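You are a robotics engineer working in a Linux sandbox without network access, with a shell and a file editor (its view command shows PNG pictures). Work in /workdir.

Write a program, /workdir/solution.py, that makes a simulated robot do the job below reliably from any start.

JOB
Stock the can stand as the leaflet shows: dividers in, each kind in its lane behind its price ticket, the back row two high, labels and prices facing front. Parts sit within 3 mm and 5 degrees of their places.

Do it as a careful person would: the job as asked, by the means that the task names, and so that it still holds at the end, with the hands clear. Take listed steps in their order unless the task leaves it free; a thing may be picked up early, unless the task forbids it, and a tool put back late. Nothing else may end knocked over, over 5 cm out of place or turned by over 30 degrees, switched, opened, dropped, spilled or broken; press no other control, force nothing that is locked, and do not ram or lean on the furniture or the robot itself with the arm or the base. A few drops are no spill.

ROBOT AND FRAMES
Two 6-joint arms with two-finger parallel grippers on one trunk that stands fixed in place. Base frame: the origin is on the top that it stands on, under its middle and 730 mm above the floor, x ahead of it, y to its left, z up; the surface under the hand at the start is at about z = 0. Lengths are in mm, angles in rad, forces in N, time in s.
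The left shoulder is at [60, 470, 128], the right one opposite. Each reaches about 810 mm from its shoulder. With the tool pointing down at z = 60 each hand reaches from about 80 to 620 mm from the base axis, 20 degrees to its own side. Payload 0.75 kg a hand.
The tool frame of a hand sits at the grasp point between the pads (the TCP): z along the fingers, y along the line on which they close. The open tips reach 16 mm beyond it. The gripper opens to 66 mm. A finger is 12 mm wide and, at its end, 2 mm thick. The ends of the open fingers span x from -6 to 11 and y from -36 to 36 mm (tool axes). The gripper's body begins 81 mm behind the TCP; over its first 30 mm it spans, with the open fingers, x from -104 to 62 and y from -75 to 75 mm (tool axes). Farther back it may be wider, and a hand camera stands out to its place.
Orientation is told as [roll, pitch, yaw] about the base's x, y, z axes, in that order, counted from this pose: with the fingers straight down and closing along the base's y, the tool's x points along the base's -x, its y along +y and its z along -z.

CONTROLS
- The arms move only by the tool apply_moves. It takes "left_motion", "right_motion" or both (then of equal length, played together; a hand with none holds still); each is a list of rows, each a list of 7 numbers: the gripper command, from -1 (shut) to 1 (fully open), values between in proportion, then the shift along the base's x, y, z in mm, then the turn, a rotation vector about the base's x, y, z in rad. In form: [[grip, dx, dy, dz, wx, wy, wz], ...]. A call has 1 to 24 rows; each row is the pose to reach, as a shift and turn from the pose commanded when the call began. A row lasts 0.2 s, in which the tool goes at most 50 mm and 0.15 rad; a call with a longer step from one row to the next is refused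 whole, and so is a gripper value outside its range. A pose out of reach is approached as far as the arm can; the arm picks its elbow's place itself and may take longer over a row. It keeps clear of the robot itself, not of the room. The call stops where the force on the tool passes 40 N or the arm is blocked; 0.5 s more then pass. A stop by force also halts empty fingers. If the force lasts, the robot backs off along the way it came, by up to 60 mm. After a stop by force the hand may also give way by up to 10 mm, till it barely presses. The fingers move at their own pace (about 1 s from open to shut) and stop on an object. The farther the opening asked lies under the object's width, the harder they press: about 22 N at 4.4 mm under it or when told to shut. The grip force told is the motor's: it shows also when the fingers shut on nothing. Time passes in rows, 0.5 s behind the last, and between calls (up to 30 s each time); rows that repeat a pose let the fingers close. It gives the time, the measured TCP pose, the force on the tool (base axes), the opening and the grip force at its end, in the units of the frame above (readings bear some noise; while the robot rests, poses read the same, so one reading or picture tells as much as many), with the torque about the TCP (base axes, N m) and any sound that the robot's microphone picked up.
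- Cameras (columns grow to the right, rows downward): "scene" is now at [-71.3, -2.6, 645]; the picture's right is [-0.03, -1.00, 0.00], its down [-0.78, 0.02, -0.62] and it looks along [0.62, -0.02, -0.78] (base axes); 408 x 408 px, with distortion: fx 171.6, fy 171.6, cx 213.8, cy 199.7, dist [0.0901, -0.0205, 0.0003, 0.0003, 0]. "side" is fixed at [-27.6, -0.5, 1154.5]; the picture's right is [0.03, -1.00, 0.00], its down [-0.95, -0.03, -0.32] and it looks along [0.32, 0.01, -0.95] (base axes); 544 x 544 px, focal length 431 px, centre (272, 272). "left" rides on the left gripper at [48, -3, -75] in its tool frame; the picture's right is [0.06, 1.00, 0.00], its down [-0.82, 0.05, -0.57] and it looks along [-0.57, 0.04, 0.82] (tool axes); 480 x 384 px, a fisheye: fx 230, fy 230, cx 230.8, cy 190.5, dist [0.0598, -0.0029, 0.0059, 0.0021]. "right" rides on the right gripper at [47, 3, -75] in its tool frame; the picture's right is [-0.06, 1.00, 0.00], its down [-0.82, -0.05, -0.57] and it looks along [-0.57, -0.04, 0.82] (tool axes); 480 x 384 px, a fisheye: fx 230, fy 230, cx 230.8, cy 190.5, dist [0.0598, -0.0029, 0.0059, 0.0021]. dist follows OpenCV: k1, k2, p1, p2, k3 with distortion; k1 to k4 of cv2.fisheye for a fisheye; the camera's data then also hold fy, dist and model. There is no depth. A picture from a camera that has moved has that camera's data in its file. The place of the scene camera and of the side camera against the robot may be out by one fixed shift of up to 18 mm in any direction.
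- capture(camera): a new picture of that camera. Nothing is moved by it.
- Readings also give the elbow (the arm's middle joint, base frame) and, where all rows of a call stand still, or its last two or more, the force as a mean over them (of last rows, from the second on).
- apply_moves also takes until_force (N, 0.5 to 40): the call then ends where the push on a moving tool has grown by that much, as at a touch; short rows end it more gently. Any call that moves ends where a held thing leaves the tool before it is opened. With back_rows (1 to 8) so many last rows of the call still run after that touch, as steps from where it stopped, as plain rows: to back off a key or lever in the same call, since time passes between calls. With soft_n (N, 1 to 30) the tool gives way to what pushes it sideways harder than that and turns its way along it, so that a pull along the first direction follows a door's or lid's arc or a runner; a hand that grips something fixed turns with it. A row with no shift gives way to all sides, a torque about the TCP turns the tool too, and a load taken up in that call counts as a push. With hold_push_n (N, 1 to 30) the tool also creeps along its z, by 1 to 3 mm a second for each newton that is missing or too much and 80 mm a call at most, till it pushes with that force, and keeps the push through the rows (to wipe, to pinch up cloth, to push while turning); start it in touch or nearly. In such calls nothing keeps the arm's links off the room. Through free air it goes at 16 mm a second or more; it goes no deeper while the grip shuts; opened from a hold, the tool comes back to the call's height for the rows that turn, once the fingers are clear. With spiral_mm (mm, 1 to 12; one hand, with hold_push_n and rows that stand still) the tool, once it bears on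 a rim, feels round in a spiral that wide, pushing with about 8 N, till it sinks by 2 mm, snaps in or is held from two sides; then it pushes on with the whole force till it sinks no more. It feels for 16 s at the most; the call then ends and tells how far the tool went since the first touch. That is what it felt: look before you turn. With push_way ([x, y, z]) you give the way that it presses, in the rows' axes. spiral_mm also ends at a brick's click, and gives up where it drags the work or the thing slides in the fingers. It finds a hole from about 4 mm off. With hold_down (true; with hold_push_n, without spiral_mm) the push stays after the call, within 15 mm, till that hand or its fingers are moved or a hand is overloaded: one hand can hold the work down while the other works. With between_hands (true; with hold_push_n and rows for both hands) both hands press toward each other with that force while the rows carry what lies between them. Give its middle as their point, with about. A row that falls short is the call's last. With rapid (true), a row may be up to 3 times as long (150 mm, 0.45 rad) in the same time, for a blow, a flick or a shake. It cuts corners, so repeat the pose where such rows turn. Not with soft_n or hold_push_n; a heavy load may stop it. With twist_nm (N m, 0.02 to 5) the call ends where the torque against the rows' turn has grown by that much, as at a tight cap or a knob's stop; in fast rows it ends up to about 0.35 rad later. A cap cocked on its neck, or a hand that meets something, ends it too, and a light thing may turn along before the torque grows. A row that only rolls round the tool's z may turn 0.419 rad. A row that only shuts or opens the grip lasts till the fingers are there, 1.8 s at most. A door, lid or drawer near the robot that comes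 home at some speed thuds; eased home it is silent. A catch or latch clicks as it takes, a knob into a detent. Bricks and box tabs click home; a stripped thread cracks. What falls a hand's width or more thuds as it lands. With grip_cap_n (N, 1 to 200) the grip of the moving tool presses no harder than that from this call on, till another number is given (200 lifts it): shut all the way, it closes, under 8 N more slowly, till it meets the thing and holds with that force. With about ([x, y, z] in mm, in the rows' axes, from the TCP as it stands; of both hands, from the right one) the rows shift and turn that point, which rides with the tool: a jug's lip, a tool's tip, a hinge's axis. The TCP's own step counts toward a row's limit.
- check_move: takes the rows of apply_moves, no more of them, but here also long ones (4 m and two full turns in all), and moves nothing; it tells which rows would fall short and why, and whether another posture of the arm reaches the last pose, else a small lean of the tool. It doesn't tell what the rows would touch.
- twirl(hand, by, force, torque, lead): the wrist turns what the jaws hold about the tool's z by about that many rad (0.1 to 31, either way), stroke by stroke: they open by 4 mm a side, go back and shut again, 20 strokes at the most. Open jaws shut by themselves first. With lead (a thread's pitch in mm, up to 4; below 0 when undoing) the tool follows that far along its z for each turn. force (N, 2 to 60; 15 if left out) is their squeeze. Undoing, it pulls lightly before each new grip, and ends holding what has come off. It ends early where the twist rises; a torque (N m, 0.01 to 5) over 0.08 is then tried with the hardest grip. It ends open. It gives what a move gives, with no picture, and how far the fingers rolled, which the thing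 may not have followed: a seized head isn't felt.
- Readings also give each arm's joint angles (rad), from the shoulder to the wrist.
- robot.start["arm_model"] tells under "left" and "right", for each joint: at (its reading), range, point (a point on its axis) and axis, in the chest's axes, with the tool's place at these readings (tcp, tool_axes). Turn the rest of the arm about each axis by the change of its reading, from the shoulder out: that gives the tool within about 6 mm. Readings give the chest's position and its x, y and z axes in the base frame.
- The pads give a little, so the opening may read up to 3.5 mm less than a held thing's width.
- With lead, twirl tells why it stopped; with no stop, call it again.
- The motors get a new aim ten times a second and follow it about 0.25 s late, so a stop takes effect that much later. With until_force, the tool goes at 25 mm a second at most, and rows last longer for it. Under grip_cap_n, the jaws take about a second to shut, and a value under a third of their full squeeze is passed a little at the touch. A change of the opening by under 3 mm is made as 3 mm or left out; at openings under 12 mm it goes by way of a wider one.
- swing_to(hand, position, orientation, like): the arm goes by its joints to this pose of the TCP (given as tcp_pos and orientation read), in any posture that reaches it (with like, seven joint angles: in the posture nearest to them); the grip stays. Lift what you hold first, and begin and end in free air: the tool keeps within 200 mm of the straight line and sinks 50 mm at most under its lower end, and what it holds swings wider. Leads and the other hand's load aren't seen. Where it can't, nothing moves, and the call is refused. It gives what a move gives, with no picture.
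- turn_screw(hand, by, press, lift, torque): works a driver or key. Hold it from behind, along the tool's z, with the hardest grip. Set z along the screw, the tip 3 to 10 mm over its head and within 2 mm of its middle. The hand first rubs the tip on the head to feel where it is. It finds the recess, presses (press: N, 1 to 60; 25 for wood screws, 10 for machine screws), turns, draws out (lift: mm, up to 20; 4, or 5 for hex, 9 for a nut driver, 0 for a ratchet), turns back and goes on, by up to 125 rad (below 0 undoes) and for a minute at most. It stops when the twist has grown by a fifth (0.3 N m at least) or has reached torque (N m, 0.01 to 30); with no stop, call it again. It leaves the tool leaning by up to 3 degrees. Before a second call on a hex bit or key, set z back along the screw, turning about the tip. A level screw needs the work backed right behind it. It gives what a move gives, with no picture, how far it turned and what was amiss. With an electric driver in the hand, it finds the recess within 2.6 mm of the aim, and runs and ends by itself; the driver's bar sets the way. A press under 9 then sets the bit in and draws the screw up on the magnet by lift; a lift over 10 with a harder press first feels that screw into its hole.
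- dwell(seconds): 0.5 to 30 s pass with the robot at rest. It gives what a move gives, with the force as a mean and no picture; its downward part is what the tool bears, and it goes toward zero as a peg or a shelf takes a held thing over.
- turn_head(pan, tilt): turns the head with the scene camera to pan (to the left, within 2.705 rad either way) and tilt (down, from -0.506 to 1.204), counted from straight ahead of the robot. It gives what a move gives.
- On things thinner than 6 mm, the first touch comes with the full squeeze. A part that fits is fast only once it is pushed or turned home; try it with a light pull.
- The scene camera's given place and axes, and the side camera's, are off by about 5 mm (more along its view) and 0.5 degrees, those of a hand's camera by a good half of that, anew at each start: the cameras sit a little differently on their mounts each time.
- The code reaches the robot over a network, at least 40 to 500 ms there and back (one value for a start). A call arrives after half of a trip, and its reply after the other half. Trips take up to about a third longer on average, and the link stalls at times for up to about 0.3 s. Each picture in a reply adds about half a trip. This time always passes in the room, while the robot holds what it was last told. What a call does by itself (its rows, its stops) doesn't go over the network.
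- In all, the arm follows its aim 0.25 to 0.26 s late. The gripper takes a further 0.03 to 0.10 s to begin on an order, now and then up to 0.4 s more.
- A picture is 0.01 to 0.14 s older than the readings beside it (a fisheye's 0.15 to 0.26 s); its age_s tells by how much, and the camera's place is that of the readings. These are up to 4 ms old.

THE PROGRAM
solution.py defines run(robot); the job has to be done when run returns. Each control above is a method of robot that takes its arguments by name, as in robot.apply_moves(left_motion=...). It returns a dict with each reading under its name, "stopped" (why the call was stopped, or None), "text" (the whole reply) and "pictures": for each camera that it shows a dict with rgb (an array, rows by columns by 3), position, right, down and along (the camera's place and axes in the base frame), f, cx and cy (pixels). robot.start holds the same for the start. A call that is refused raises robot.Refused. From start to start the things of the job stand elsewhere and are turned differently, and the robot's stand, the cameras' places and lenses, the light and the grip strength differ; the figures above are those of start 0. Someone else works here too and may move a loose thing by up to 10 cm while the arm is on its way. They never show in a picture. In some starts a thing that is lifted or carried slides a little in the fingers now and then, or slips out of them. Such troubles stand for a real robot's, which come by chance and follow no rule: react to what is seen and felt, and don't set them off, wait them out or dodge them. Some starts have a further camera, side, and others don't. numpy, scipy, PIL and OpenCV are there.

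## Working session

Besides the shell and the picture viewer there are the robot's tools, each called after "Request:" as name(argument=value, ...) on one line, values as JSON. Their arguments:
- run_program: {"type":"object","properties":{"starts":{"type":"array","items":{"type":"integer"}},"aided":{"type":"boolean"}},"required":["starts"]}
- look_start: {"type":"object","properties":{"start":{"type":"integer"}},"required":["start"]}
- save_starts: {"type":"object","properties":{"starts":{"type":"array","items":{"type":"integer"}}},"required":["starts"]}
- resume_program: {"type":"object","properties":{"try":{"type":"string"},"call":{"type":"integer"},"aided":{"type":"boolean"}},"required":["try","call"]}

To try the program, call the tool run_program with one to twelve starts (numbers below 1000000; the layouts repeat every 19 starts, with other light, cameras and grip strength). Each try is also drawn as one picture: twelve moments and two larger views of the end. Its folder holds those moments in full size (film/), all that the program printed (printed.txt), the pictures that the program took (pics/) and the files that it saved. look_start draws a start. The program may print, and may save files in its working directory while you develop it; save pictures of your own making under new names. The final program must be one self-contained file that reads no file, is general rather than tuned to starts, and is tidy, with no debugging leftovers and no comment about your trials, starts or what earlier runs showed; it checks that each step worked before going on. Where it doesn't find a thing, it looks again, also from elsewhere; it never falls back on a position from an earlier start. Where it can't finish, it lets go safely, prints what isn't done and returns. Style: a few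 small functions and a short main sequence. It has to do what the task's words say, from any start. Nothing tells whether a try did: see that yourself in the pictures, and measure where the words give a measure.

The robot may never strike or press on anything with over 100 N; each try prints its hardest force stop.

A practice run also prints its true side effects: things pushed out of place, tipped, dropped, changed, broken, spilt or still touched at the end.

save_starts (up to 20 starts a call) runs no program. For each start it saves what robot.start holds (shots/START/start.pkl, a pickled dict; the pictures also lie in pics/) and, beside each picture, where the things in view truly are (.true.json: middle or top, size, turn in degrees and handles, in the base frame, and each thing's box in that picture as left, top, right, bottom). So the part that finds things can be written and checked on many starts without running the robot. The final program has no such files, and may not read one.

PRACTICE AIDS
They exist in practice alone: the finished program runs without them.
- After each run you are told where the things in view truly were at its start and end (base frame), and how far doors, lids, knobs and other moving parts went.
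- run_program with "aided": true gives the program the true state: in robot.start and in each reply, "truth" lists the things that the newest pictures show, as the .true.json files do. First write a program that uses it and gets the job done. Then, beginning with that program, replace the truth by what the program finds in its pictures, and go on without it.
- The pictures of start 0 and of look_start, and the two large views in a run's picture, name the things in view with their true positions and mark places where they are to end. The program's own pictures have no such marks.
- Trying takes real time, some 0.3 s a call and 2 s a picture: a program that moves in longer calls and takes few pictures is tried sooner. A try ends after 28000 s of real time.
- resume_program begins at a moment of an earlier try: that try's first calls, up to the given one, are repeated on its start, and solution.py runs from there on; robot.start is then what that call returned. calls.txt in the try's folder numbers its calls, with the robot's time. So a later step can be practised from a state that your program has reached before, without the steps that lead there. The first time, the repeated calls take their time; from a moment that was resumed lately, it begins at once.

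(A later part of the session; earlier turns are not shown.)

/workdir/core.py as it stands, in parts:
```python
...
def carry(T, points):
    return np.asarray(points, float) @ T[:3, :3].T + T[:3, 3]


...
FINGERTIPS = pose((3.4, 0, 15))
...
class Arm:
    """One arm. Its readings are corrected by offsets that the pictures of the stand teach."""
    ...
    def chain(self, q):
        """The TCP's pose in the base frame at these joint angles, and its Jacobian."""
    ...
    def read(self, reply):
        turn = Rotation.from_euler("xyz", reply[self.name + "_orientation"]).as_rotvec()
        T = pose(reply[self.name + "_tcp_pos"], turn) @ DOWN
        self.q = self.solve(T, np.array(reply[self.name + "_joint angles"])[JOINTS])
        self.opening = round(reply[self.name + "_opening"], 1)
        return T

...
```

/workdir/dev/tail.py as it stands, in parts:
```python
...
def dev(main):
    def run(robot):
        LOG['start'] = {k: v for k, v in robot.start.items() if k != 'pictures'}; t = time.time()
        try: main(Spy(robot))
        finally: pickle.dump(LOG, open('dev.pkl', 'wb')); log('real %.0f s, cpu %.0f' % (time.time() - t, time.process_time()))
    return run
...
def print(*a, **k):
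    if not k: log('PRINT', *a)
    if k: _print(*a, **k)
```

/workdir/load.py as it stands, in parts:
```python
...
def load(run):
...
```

```bash
cd /workdir && for d in runs/028_*; do echo "## $d"; grep -E "PRINT|LAY |STANDUP|STOOD|FILLED|TEXT|LYING" $d/dev.txt | grep -v "Not done" | sed -E 's/ +/ /g; s/\[ /[/g; s/ [0-9]+s\]/]/' | cut -c1-125 | head -34; done | head -170
```

```text
## runs/028_start19
[100] LAY yellow can right [-135.8 -8. 26.8] [-100. -1.7 0. ] cost 3.6
[111] TEXT ["right hand out of reach, approached as far as the arm can: row 1 (row 1: the arm would meet the robot's body; sh
[113] TEXT ["right hand out of reach, approached as far as the arm can: row 4 (row 4: the arm would meet the robot's body; sh
[114] TEXT ["right hand out of reach, approached as far as the arm can: row 5 (row 5: the arm would meet the robot's body; sh
[116] TEXT ["right hand out of reach, approached as far as the arm can: row 5 (row 5: the arm would meet the robot's body; sh
[116] PRINT the right hand does not get to where it is sent
[120] TEXT ["right hand out of reach, approached as far as the arm can: row 5 (row 5: the arm would meet the robot's body; sh
[121] TEXT ["right hand out of reach, approached as far as the arm can: row 8 (row 8: the arm would meet the robot's body; sh
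[122] TEXT ["right hand out of reach, approached as far as the arm can: row 8 (row 8: the arm would meet the robot's body; sh
[123] TEXT ["right hand out of reach, approached as far as the arm can: row 5 (row 5: the arm would meet the robot's body; sh
[123] PRINT the right hand does not get to where it is sent
[127] TEXT ["right hand out of reach, approached as far as the arm can: row 5 (row 5: the arm would meet the robot's body; sh
[128] TEXT ["right hand out of reach, approached as far as the arm can: row 8 (row 8: the arm would meet the robot's body; sh
[129] TEXT ["right hand out of reach, approached as far as the arm can: row 5 (row 5: the arm would meet the robot's body; sh
[130] PRINT the right hand does not get to where it is sent
[134] TEXT ["right hand out of reach, approached as far as the arm can: row 5 (row 5: the arm would meet the robot's body; sh
[135] TEXT ["right hand out of reach, approached as far as the arm can: row 5 (row 5: the arm would meet the robot's body; sh
[136] TEXT ["right hand out of reach, approached as far as the arm can: row 4 (row 4: the arm would meet the robot's body; sh
[137] PRINT the right hand does not get to where it is sent
[139] TEXT ['stopped in row 8 (right hand): the held thing left the tool; the commanded pose is now the measured one']
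[139] PRINT the yellow can is not in the right hand
[185] found yellow can 0.75 [-94.4 19.2 25.5 -126.5] LYING
[185] STANDUP yellow can [-138.3 16.5 26.5] [-99.8 -6.2 1.7]
[187] TEXT ["right hand out of reach, approached as far as the arm can: row 3 (row 3: the arm would meet the robot's body; sh
[188] PRINT the yellow can is not where it was
[232] found yellow can 0.72 [-139. -34.9 26.2 -120.4] LYING
[232] STANDUP yellow can [-181.7 -45.4 26.9] [-97.1 -24. 0.9]
[238] PRINT the right hand does not get to where it is sent
[282] found yellow can 0.75 [-139.1 -34.9 25.8 -120.4] LYING
[282] STANDUP yellow can [-181.8 -45.4 26.4] [-97.1 -23.8 0.8]
[288] TEXT ["right hand out of reach, approached as far as the arm can: row 3 (row 3: the arm would meet the robot's body; sh
[290] TEXT ["right hand out of reach, approached as far as the arm can: row 3 (row 3: the arm would meet the robot's body; sh
[291] TEXT ["right hand out of reach, approached as far as the arm can: row 6 (row 6: the arm would meet the robot's body; sh
[291] PRINT the right hand does not get to where it is sent
## runs/028_start20
[98] PRINT the yellow can is not where it was
[166] FILLED TRUE [426. 4. 97.] yaw 0 tilt 0 z 53.0
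[177] TEXT ['stopped in row 7 (left hand): the held thing left the tool; the commanded pose is now the measured one']
[177] PRINT the red can is not in the left hand
[265] LAY green can right [-85. -40.6 26.8] [-32.2 -94.7 0. ] cost 3.6
[326] found green can 0.65 [-69.6 -3.2 25.8 -82.2] LYING
[326] STANDUP green can [-83.1 -45.1 26.1] [-30.7 -95.2 -0.1]
[343] STOOD green can TRUE [220. -112. 44.] yaw -37 tilt 0 z 0.0
[397] TEXT ['stopped in row 6 (right hand): the held thing left the tool; the commanded pose is now the measured one']
[397] PRINT the green can is not in the right hand
[467] FILLED TRUE [427. -133. 97.] yaw -1 tilt 0 z 53.0
[506] PRINT the blue can is not where it was
[572] FILLED TRUE [427. 72. 97.] yaw 0 tilt 0 z 53.0
## runs/028_start22
[106] LAY yellow can right [-147.1 -151.5 26.8] [-99.9 3.3 0. ] cost 0.5
[174] found yellow can 0.69 [-102.1 -158.9 26.1 125.4] LYING
[174] STANDUP yellow can [-146.1 -157.5 25.7] [-99.9 3.1 -1.5]
[196] STOOD yellow can TRUE [171. 48. 44.] yaw 120 tilt 0 z 0.0
[243] PRINT the yellow can is not where it was
[314] FILLED TRUE [377. 4. 97.] yaw 1 tilt 0 z 53.0
[361] LAY red can left [-63.6 -23.2 26.8] [-92.9 37.1 0. ] cost 3.3
[372] TEXT ["left hand out of reach, approached as far as the arm can: row 6 (row 6: the arm would meet the robot's body; sho
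[374] TEXT ["left hand out of reach, approached as far as the arm can: row 1 (row 1: the arm would meet the robot's body; sho
[375] TEXT ["left hand out of reach, approached as far as the arm can: row 3 (row 3: the arm would meet the robot's body; sho
[376] TEXT ["left hand out of reach, approached as far as the arm can: row 3 (row 3: the arm would meet the robot's body; sho
[377] PRINT the left hand does not get to where it is sent
[381] TEXT ["left hand out of reach, approached as far as the arm can: row 2 (row 2: the arm would meet the robot's body; sho
[382] TEXT ["left hand out of reach, approached as far as the arm can: row 3 (row 3: the arm would meet the robot's body; sho
[383] TEXT ["left hand out of reach, approached as far as the arm can: row 3 (row 3: the arm would meet the robot's body; sho
[384] PRINT the left hand does not get to where it is sent
[388] TEXT ["left hand out of reach, approached as far as the arm can: row 2 (row 2: the arm would meet the robot's body; sho
[390] TEXT ["left hand out of reach, approached as far as the arm can: row 2 (row 2: the arm would meet the robot's body; sho
[391] TEXT ["left hand out of reach, approached as far as the arm can: row 3 (row 3: the arm would meet the robot's body; sho
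[391] PRINT the left hand does not get to where it is sent
[395] TEXT ["left hand out of reach, approached as far as the arm can: row 4 (row 4: the arm would meet the robot's body; sho
[397] TEXT ["left hand out of reach, approached as far as the arm can: row 6 (row 6: the arm would meet the robot's body; sho
[398] TEXT ["left hand out of reach, approached as far as the arm can: row 2 (row 2: the arm would meet the robot's body; sho
[398] PRINT the left hand does not get to where it is sent
[402] TEXT ["left hand out of reach, approached as far as the arm can: row 2 (row 2: the arm would meet the robot's body; sho
[404] TEXT ["left hand out of reach, approached as far as the arm can: row 3 (row 3: the arm would meet the robot's body; sho
[405] TEXT ["left hand out of reach, approached as far as the arm can: row 5 (row 5: the arm would meet the robot's body; sho
[405] PRINT the left hand does not get to where it is sent
[406] PRINT the red can does not go into its place
[503] FILLED TRUE [376. -65. 97.] yaw -1 tilt 0 z 53.0
[546] LAY green can right [-134. -84.7 26.8] [33.9 94.1 0. ] cost 0.5
[608] found green can 0.64 [-150.9 -127.4 26.7 54.4] LYING
[608] STANDUP green can [-136.5 -85.8 25.8] [32.7 94.4 -2.7]
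[627] STOOD green can TRUE [172. 49. 44.] yaw 112 tilt 0 z 0.0
## runs/028_start23
[96] LAY yellow can right [-98. 62. 26.8] [-84.7 53.1 0. ] cost 1.1
[159] found yellow can 0.70 [-58.3 40.8 25.7 108. ] LYING
[159] STANDUP yellow can [-95.5 64.3 25.1] [-84.5 53.4 -2.1]
[180] STOOD yellow can TRUE [220. -83. 44.] yaw 102 tilt 0 z 0.0
[247] FILLED TRUE [427. -47. 97.] yaw 0 tilt 0 z 53.0
[297] LAY red can left [-86.2 223.3 26.8] [-99.9 3.4 0. ] cost 0.7
[360] found red can 0.71 [-41.4 221.5 26. 125.7] LYING
[360] STANDUP red can [-85.3 223.5 26.1] [-99.9 4.7 -0.3]
[383] STOOD red can TRUE [221. 1. 44.] yaw -37 tilt 0 z 0.0
[448] FILLED TRUE [426. -114. 97.] yaw -1 tilt 0 z 53.0
[484] LAY green can right [-107.7 28.7 26.8] [-74. -67.2 0. ] cost 0.9
[546] found green can 0.69 [-78. 58.1 26.7 -100.2] LYING
[546] STANDUP green can [-109.8 27.8 25.4] [-72.4 -68.9 -3.6]
[563] STOOD green can TRUE [220. -160. 44.] yaw -55 tilt 0 z 0.0
[629] FILLED TRUE [426. -183. 97.] yaw -1 tilt 0 z 53.0
[679] LAY blue can left [-143.7 174.9 26.8] [96.9 24.6 0. ] cost 3.8
[741] found blue can 0.70 [-186.5 167.4 26.4 11.1] LYING
[741] STANDUP blue can [-143.9 178.3 25.9] [96.9 24.7 -1.9]
[762] STOOD blue can TRUE [221. 2. 44.] yaw -34 tilt 0 z 0.0
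[829] FILLED TRUE [428. 22. 97.] yaw -1 tilt 0 z 53.0
## runs/028_start25
[94] LAY yellow can right [-146.2 -12.7 26.8] [4.8 99.9 0. ] cost 1.0
[160] found yellow can 0.68 [-146.3 -59.5 26.7 66.4] LYING
[160] STANDUP yellow can [-143.9 -15.5 26. ] [5.4 99.8 -2.3]
[177] STOOD yellow can TRUE [221. -81. 44.] yaw 97 tilt 0 z 0.0
[247] FILLED TRUE [427. -47. 97.] yaw 1 tilt 0 z 53.0
[301] LAY red can right [-125.6 -15. 26.8] [-83.8 -54.5 0. ] cost 0.6
[363] found red can 0.74 [-89.8 8.6 26.7 -107.8] LYING
[363] STANDUP red can [-126.6 -15.4 26.4] [-83.8 -54.5 -1.5]
[381] STOOD red can TRUE [221. -161. 44.] yaw -54 tilt 0 z 0.0
[447] FILLED TRUE [426. -115. 97.] yaw 0 tilt 0 z 53.0
[481] LAY green can right [-32.3 197.8 26.8] [-76.4 -64.6 0. ] cost 3.1
[542] found green can 0.65 [3.3 223.9 26. -104.6] LYING
[542] STANDUP green can [-30.5 195.8 26.6] [-76.9 -63.9 0.8]
[560] STOOD green can TRUE [219. -161. 44.] yaw -65 tilt 0 z 0.0
[626] FILLED TRUE [426. -184. 97.] yaw -1 tilt 0 z 53.0
[677] LAY blue can left [-114.9 156.2 26.8] [43.9 -89.9 0. ] cost 2.5
[742] found blue can 0.65 [-132.5 198.6 25.6 -49.7] LYING
[742] STANDUP blue can [-112.9 159.2 26.6] [44.5 -89.5 1.6]
[760] STOOD blue can TRUE [221. -162. 44.] yaw -67 tilt 0 z 0.0
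[829] FILLED TRUE [426. 22. 97.] yaw 0 tilt 0 z 53.0
## runs/028_start26
[102] LAY yellow can right [-99. -116.3 26.8] [-99.8 6.1 0. ] cost 1.3
[169] found yellow can 0.72 [-54. -117.9 25. 126.7] LYING
[169] STANDUP yellow can [-98. -115.7 25.9] [-99.9 5. 1.4]
[194] STOOD yellow can TRUE [219. -83. 44.] yaw 99 tilt 0 z 0.0
[241] PRINT the yellow can is not where it was
[307] FILLED TRUE [427. -47. 97.] yaw 1 tilt 0 z 53.0
[357] LAY red can right [-114.8 49.4 26.8] [98.5 -17.1 0. ] cost 1.0
[421] found red can 0.66 [-157.4 59.7 26.2 -8. ] LYING
[421] STANDUP red can [-114.1 51.9 26.5] [98.4 -17.8 -0.2]
[440] STOOD red can TRUE [221. -161. 44.] yaw -67 tilt 0 z 0.0
[506] FILLED TRUE [426. -114. 97.] yaw -1 tilt 0 z 53.0
[548] LAY green can right [133.9 -213.8 26.8] [-40. -91.6 0. ] cost 2.4
[609] found green can 0.65 [146.4 -173.7 24.3 -86.2] LYING
[609] STANDUP green can [129.1 -214.1 24.8] [-39.4 -91.9 0.7]
[626] STOOD green can TRUE [220. -81. 44.] yaw -23 tilt 0 z 0.0
[694] FILLED TRUE [427. -183. 97.] yaw 0 tilt 0 z 53.0
[746] LAY blue can left [-96.5 105.4 26.8] [-28.5 -95.9 0. ] cost 5.9
[808] found blue can 0.63 [-82.5 148.6 25.9 -80.7] LYING
[808] STANDUP blue can [-94.7 106.3 25.7] [-27.9 -96. -1. ]
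[827] STOOD blue can TRUE [221. -81. 44.] yaw -67 tilt 0 z 0.0
[895] FILLED TRUE [427. 23. 97.] yaw 0 tilt 0 z 53.0
## runs/028_start28
[101] LAY yellow can right [-140.8 -137.5 26.8] [-40. -91.7 0. ] cost 2.5
[162] found yellow can 0.81 [-127.3 -101. 25.8 -85.5] LYING
[162] STANDUP yellow can [-144.6 -141.4 25.6] [-39.3 -91.9 -1.2]
[180] STOOD yellow can TRUE [221. -112. 44.] yaw -55 tilt 0 z 0.0
[248] FILLED TRUE [427. 4. 97.] yaw 0 tilt 0 z 53.0
[290] LAY red can right [-120.3 -226. 26.8] [-93.1 -36.5 0. ] cost 4.9
[351] found red can 0.75 [-78. -214.3 25.3 -114.9] LYING
[351] STANDUP red can [-118.8 -230.8 25.3] [-92.7 -37.6 -0.5]
[368] STOOD red can TRUE [221. -112. 44.] yaw -28 tilt 0 z 0.0
[434] FILLED TRUE [426. -65. 97.] yaw 0 tilt 0 z 53.0
[474] LAY green can right [-82.5 23.5 26.8] [-96.7 25.3 0. ] cost 0.5
[537] found green can 0.61 [-41.2 13.3 25.5 119.7] LYING
[537] STANDUP green can [-83.7 24.4 26. ] [-96.8 25.2 0.5]
[543] TEXT ["right hand out of reach, approached as far as the arm can: row 5 (row 5: the arm would meet the robot's body; sh
[544] TEXT ["right hand out of reach, approached as far as the arm can: row 1 (row 1: the arm would meet the robot's body; sh
[549] TEXT ["right hand out of reach, approached as far as the arm can: row 2 (row 2: the arm would meet the robot's body; sh
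[567] STOOD green can TRUE [219. -113. 44.] yaw 97 tilt 0 z 0.0
[636] FILLED TRUE [426. -133. 97.] yaw 0 tilt 0 z 53.0
[680] LAY blue can left [-120.9 100.5 26.8] [-41.3 -91.1 0. ] cost 4.3
[743] found blue can 0.72 [-101.7 141.1 27.7 -85.2] LYING
[743] STANDUP blue can [-119.4 100.8 26.6] [-40.2 -91.5 -3.2]
```

```bash
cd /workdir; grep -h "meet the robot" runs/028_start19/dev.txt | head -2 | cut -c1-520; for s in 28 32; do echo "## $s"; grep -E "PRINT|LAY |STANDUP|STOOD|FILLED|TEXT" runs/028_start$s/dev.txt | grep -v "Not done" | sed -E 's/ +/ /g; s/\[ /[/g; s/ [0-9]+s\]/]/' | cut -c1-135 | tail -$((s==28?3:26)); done
cat > t83.py <<'E'
from load import *
import types,re
for run in sorted(glob.glob('runs/028_*')):
    L=pickle.load(open(run+'/dev.pkl','rb')); s=int(run.split('start')[1])%19; txt=open(run+'/dev.txt').read()
    bad={int(c) for c in re.findall(r"\[(\d+) \d+s\] TEXT.*meet the robot's body",txt)}
    st=dict(L['start'],pictures=pickle.load(open('shots/0/start.pkl','rb'))['pictures'])
    A={n:Arm(types.SimpleNamespace(start=st),n,np.zeros(27),slice(3,15)) for n in('left','right')}; last=None
    for m in L['moves']:
        T=A[m['arm']].chain(m['q'])[0]@FINGERTIPS; w=carry(T,(0,0,-215)); d=np.hypot(*w[:2])
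        if (m['call'] in bad or d<135):
            key=(m['call'] in bad,tuple((w/25).round()))
            if key!=last: print(run[-2:],m['call'],m['arm'][0],'BAD' if m['call'] in bad else 'ok ','wrist',w.round(),'d %.0f'%d,'tips',T[:3,3].round(),'q',m['q'])
            last=key
E
python3 t83.py | head -50
```

```text
[111 239s] TEXT ["right hand out of reach, approached as far as the arm can: row 1 (row 1: the arm would meet the robot's body; short by 15.0 mm and 0.0 rad)"]
[113 241s] TEXT ["right hand out of reach, approached as far as the arm can: row 4 (row 4: the arm would meet the robot's body; short by 11.0 mm and 0.0 rad)"]
## 28
[743] STANDUP blue can [-119.4 100.8 26.6] [-40.2 -91.5 -3.2]
[763] STOOD blue can TRUE [221. 51. 44.] yaw -37 tilt 0 z 0.0
[830] FILLED TRUE [427. 72. 97.] yaw 0 tilt 0 z 53.0
## 32
[435] TEXT ["left hand out of reach, approached as far as the arm can: row 5 (row 5: the arm would meet the robot's body; short by 13.0
[436] TEXT ["left hand out of reach, approached as far as the arm can: row 1 (row 1: the arm would meet the robot's body; short by 12.0
[438] TEXT ["left hand out of reach, approached as far as the arm can: row 2 (row 2: the arm would meet the robot's body; short by 12.0
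[440] TEXT ["left hand out of reach, approached as far as the arm can: row 1 (row 1: the arm would meet the robot's body; short by 11.0
[441] PRINT the left hand does not get to where it is sent
[442] TEXT ['stops so far: 1, the hardest at 40 N', 'stopped in row 12 (left hand): the force on the tool passed its limit at 40 N (the
[442] PRINT the left arm was stopped in row 12 (left hand): the force on the tool passed its limit at 40 N (the readings are from after
[494] STANDUP red can [-129.7 162.4 24.6] [-97.4 -22.6 -1.3]
[505] TEXT ["left hand out of reach, approached as far as the arm can: row 5 (row 5: the arm would meet the robot's body; short by 19.0
[509] TEXT ["left hand out of reach, approached as far as the arm can: row 10 (row 10: the arm would meet the robot's body; short by 4.
[511] TEXT ["left hand out of reach, approached as far as the arm can: row 10 (row 10: the arm would meet the robot's body; short by 4.
[515] PRINT the left hand does not get to where it is sent
[516] TEXT ["left hand out of reach, approached as far as the arm can: row 19 (row 19: the arm would meet the robot's body; short by 39
[517] TEXT ["left hand out of reach, approached as far as the arm can: row 1 (row 1: the arm would meet the robot's body; short by 24.0
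[520] TEXT ['stops so far: 2, the hardest at 40 N', 'stopped in row 10 (left hand): the force on the tool passed its limit at 40 N (the
[520] PRINT the left arm was stopped in row 10 (left hand): the force on the tool passed its limit at 40 N (the readings are from after
[532] STOOD red can TRUE [171. -109. 44.] yaw 212 tilt 0 z 0.0
[599] FILLED TRUE [377. -65. 97.] yaw -1 tilt 0 z 53.0
[644] LAY green can right [-128.4 -166.8 26.8] [-92.6 -37.6 0. ] cost 0.7
[707] STANDUP green can [-124.1 -176.2 26.7] [-92.7 -37.5 0.5]
[725] STOOD green can TRUE [171. -110. 44.] yaw -69 tilt 0 z 0.0
[790] FILLED TRUE [377. -133. 97.] yaw 0 tilt 0 z 53.0
[838] LAY blue can left [-68. 140.1 26.8] [32.6 94.6 0. ] cost 1.1
[904] STANDUP blue can [-66. 141.6 25.8] [32.4 94.6 -1.6]
[925] STOOD blue can TRUE [171. 53. 44.] yaw -24 tilt 0 z 0.0
[996] FILLED TRUE [377. 73. 97.] yaw 0 tilt 0 z 53.0
19 89 r ok  wrist [124. -49. 321.] d 133 tips [167. -74. 112.] q [ 1.4  0.3  1.6 -0.2  1.4  2. ]
19 111 r BAD wrist [ 21. -81. 235.] d 83 tips [155. -36.  72.] q [ 1.7  0.3  1.9 -0.9  1.  -0.9]
19 115 r ok  wrist [ 28. -88. 224.] d 92 tips [161. -45.  60.] q [ 1.7  0.3  1.9 -0.9  1.  -0.9]
19 116 r BAD wrist [ 27. -88. 226.] d 93 tips [160. -45.  62.] q [ 1.7  0.3  1.9 -0.9  1.  -0.9]
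19 117 r ok  wrist [ 28. -95. 279.] d 99 tips [162. -51. 116.] q [ 1.7  0.2  1.9 -0.8  1.1 -1. ]
19 118 r ok  wrist [ 25. -88. 237.] d 92 tips [157. -43.  73.] q [ 1.7  0.3  1.9 -0.9  1.  -0.9]
19 120 r BAD wrist [ 27. -89. 226.] d 93 tips [159. -43.  63.] q [ 1.7  0.3  1.9 -0.9  1.  -0.9]
19 123 r BAD wrist [ 25. -87. 227.] d 91 tips [157. -35.  66.] q [ 1.7  0.3  1.9 -0.9  0.9 -0.9]
19 124 r ok  wrist [ 26. -91. 282.] d 95 tips [158. -31. 123.] q [ 1.7  0.2  1.9 -0.8  1.  -1. ]
19 125 r ok  wrist [ 26. -86. 239.] d 90 tips [157. -32.  78.] q [ 1.7  0.3  1.9 -0.9  1.  -0.9]
19 127 r BAD wrist [ 26. -89. 229.] d 93 tips [157. -33.  68.] q [ 1.7  0.3  1.9 -0.9  0.9 -0.9]
19 130 r ok  wrist [ 26. -88. 229.] d 92 tips [156. -25.  69.] q [ 1.7  0.3  1.9 -0.9  0.9 -0.9]
19 131 r ok  wrist [ 27. -94. 282.] d 98 tips [154. -16. 127.] q [ 1.7  0.2  1.9 -0.9  0.9 -1. ]
19 132 r ok  wrist [ 27. -88. 239.] d 92 tips [156. -27.  78.] q [ 1.7  0.3  1.9 -0.9  0.9 -0.9]
19 134 r BAD wrist [ 26. -90. 228.] d 94 tips [155. -26.  68.] q [ 1.7  0.3  1.9 -0.9  0.9 -0.9]
19 137 r ok  wrist [ 26. -89. 234.] d 93 tips [155. -24.  75.] q [ 1.7  0.3  1.9 -0.9  0.9 -0.9]
19 138 r ok  wrist [ 27. -96. 293.] d 100 tips [153. -11. 141.] q [ 1.7  0.1  1.9 -0.9  0.9 -1. ]
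19 139 r ok  wrist [ 25. -90. 247.] d 93 tips [156. -25.  89.] q [ 1.7  0.2  1.9 -0.9  0.9 -0.9]
19 141 r ok  wrist [ 26. -90. 314.] d 93 tips [156. -26. 155.] q [ 1.7  0.1  1.8 -0.8  1.1 -1.1]
19 187 r BAD wrist [ 60. -79. 266.] d 99 tips [154. -42.  77.] q [ 1.6  0.2  1.8 -0.6  1.  -1. ]
19 189 r ok  wrist [ 68. -94. 360.] d 116 tips [150. -68. 162.] q [ 1.6  0.1  1.7 -0.4  1.3 -1. ]
19 237 r ok  wrist [ -36. -127.  216.] d 132 tips [115. -86.  68.] q [ 1.8  0.2  2.  -0.9  1.1  2.3]
19 283 r ok  wrist [ -37. -113.  212.] d 119 tips [112. -73.  62.] q [ 1.8  0.3  2.  -0.9  1.1  2.2]
19 285 r ok  wrist [ -36. -112.  211.] d 118 tips [112. -74.  61.] q [ 1.8  0.3  2.  -0.9  1.1  2.1]
19 286 r ok  wrist [ -38. -109.  213.] d 116 tips [112. -72.  63.] q [ 1.8  0.3  2.  -0.9  1.1  2.1]
19 287 r ok  wrist [ -39. -111.  211.] d 118 tips [111. -73.  62.] q [ 1.8  0.3  2.  -0.9  1.1  2.1]
19 288 r BAD wrist [ -39. -111.  190.] d 118 tips [111. -73.  42.] q [ 1.8  0.3  2.  -0.9  1.1  2.2]
19 289 r ok  wrist [ -36. -113.  186.] d 119 tips [115. -76.  37.] q [ 1.8  0.3  2.  -1.   1.1  2.2]
19 290 r BAD wrist [ -38. -113.  186.] d 119 tips [113. -75.  37.] q [ 1.8  0.3  2.  -1.   1.1  2.2]
19 291 r BAD wrist [ -38. -111.  188.] d 118 tips [111. -70.  39.] q [ 1.8  0.3  2.  -1.   1.1  2.2]
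19 292 r ok  wrist [ -38. -111.  188.] d 117 tips [111. -70.  39.] q [ 1.8  0.3  2.  -1.   1.1  2.2]
19 293 r ok  wrist [ -38. -113.  279.] d 119 tips [109. -63. 130.] q [ 1.8  0.1  1.9 -0.9  1.2  2. ]
19 336 r ok  wrist [ -36. -112.  212.] d 118 tips [113. -72.  63.] q [ 1.8  0.3  2.  -0.9  1.1  2.1]
19 339 r BAD wrist [ -37. -112.  199.] d 118 tips [112. -73.  49.] q [ 1.8  0.3  2.  -0.9  1.1  2.1]
19 340 r ok  wrist [ -38. -115.  195.] d 121 tips [111. -75.  45.] q [ 1.8  0.3  2.  -0.9  1.1  2.1]
19 341 r BAD wrist [ -38. -115.  195.] d 121 tips [110. -74.  45.] q [ 1.8  0.3  2.  -0.9  1.1  2.1]
19 342 r ok  wrist [ -38. -115.  196.] d 121 tips [110. -71.  46.] q [ 1.8  0.3  2.  -1.   1.1  2.1]
19 344 r ok  wrist [ -37. -118.  294.] d 124 tips [107. -66. 142.] q [ 1.8  0.1  1.9 -0.9  1.2  1.9]
19 387 r ok  wrist [ -36. -113.  215.] d 118 tips [114. -72.  66.] q [ 1.8  0.3  2.  -0.9  1.1  2.1]
19 389 r ok  wrist [ -36. -112.  215.] d 118 tips [114. -72.  66.] q [ 1.8  0.3  2.  -0.9  1.1  2.1]
19 391 r BAD wrist [ -36. -112.  196.] d 118 tips [113. -72.  46.] q [ 1.8  0.3  2.  -0.9  1.1  2.2]
19 392 r BAD wrist [ -37. -115.  194.] d 121 tips [112. -74.  44.] q [ 1.8  0.3  2.  -0.9  1.1  2.2]
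19 394 r ok  wrist [ -38. -115.  194.] d 121 tips [110. -70.  44.] q [ 1.8  0.3  2.  -1.   1.1  2.2]
19 425 l ok  wrist [128.  -9. 322.] d 128 tips [174.  25. 114.] q [ 1.4  0.5  1.3 -0.2  1.5  2. ]
19 431 r ok  wrist [112.   2. 346.] d 112 tips [158.  39. 139.] q [ 1.5  0.4  1.2 -0.2  1.3  1.1]
19 439 l ok  wrist [ 70.  96. 239.] d 118 tips [230.  54. 102.] q [ 1.5  0.2  1.9 -1.1  1.  -1.2]
19 442 l ok  wrist [ 70.  96. 180.] d 119 tips [230.  53.  43.] q [ 1.5  0.4  2.  -1.2  0.9 -1. ]
19 444 l ok  wrist [ 70.  96. 214.] d 119 tips [230.  54.  76.] q [ 1.5  0.3  2.  -1.1  1.  -1.2]
19 448 l ok  wrist [ 83.  20. 205.] d 86 tips [205.  97.  46.] q [ 1.5  0.5  1.6 -0.6  1.5  2.7]
19 450 l ok  wrist [ 83.  18. 187.] d 85 tips [207.  96.  29.] q [ 1.5  0.5  1.6 -0.6  1.4  2.7]Traceback (most recent call last):
  File "/workdir/t83.py", line 12, in <module>
    if key!=last: print(run[-2:],m['call'],m['arm'][0],'BAD' if m['call'] in bad else 'ok ','wrist',w.round(),'d %.0f'%d,'tips',T[:3,3].round(),'q',m['q'])
                  ~~~~~^^^^^^^^^^^^^^^^^^^^^^^^^^^^^^^^^^^^^^^^^^^^^^^^^^^^^^^^^^^^^^^^^^^^^^^^^^^^^^^^^^^^^^^^^^^^^^^^^^^^^^^^^^^^^^^^^^^^^^^^^^^^^^^^^^^^
BrokenPipeError: [Errno 32] Broken pipe
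```

```bash
cd /workdir && cat build.sh && wc -l src/*.py
```

```text
#!/bin/bash
# build.sh [dev main files]: no argument = final program
cd /workdir; cat src/*.py > core.py
if [ $# = 0 ]; then cp core.py solution.py; else cat core.py dev/tail.py "$@" > solution.py; fi
python3 -c "import ast;ast.parse(open('/workdir/solution.py').read())" && python3 -c "import core"
  119 src/10_geometry.py
  204 src/20_shapes.py
  163 src/30_vision.py
  116 src/35_finding.py
   40 src/36_inks.py
   54 src/37_labels.py
  199 src/40_arm.py
  113 src/50_scene.py
  181 src/60_planning.py
  289 src/70_skills.py
  122 src/80_job.py
 1600 total
```

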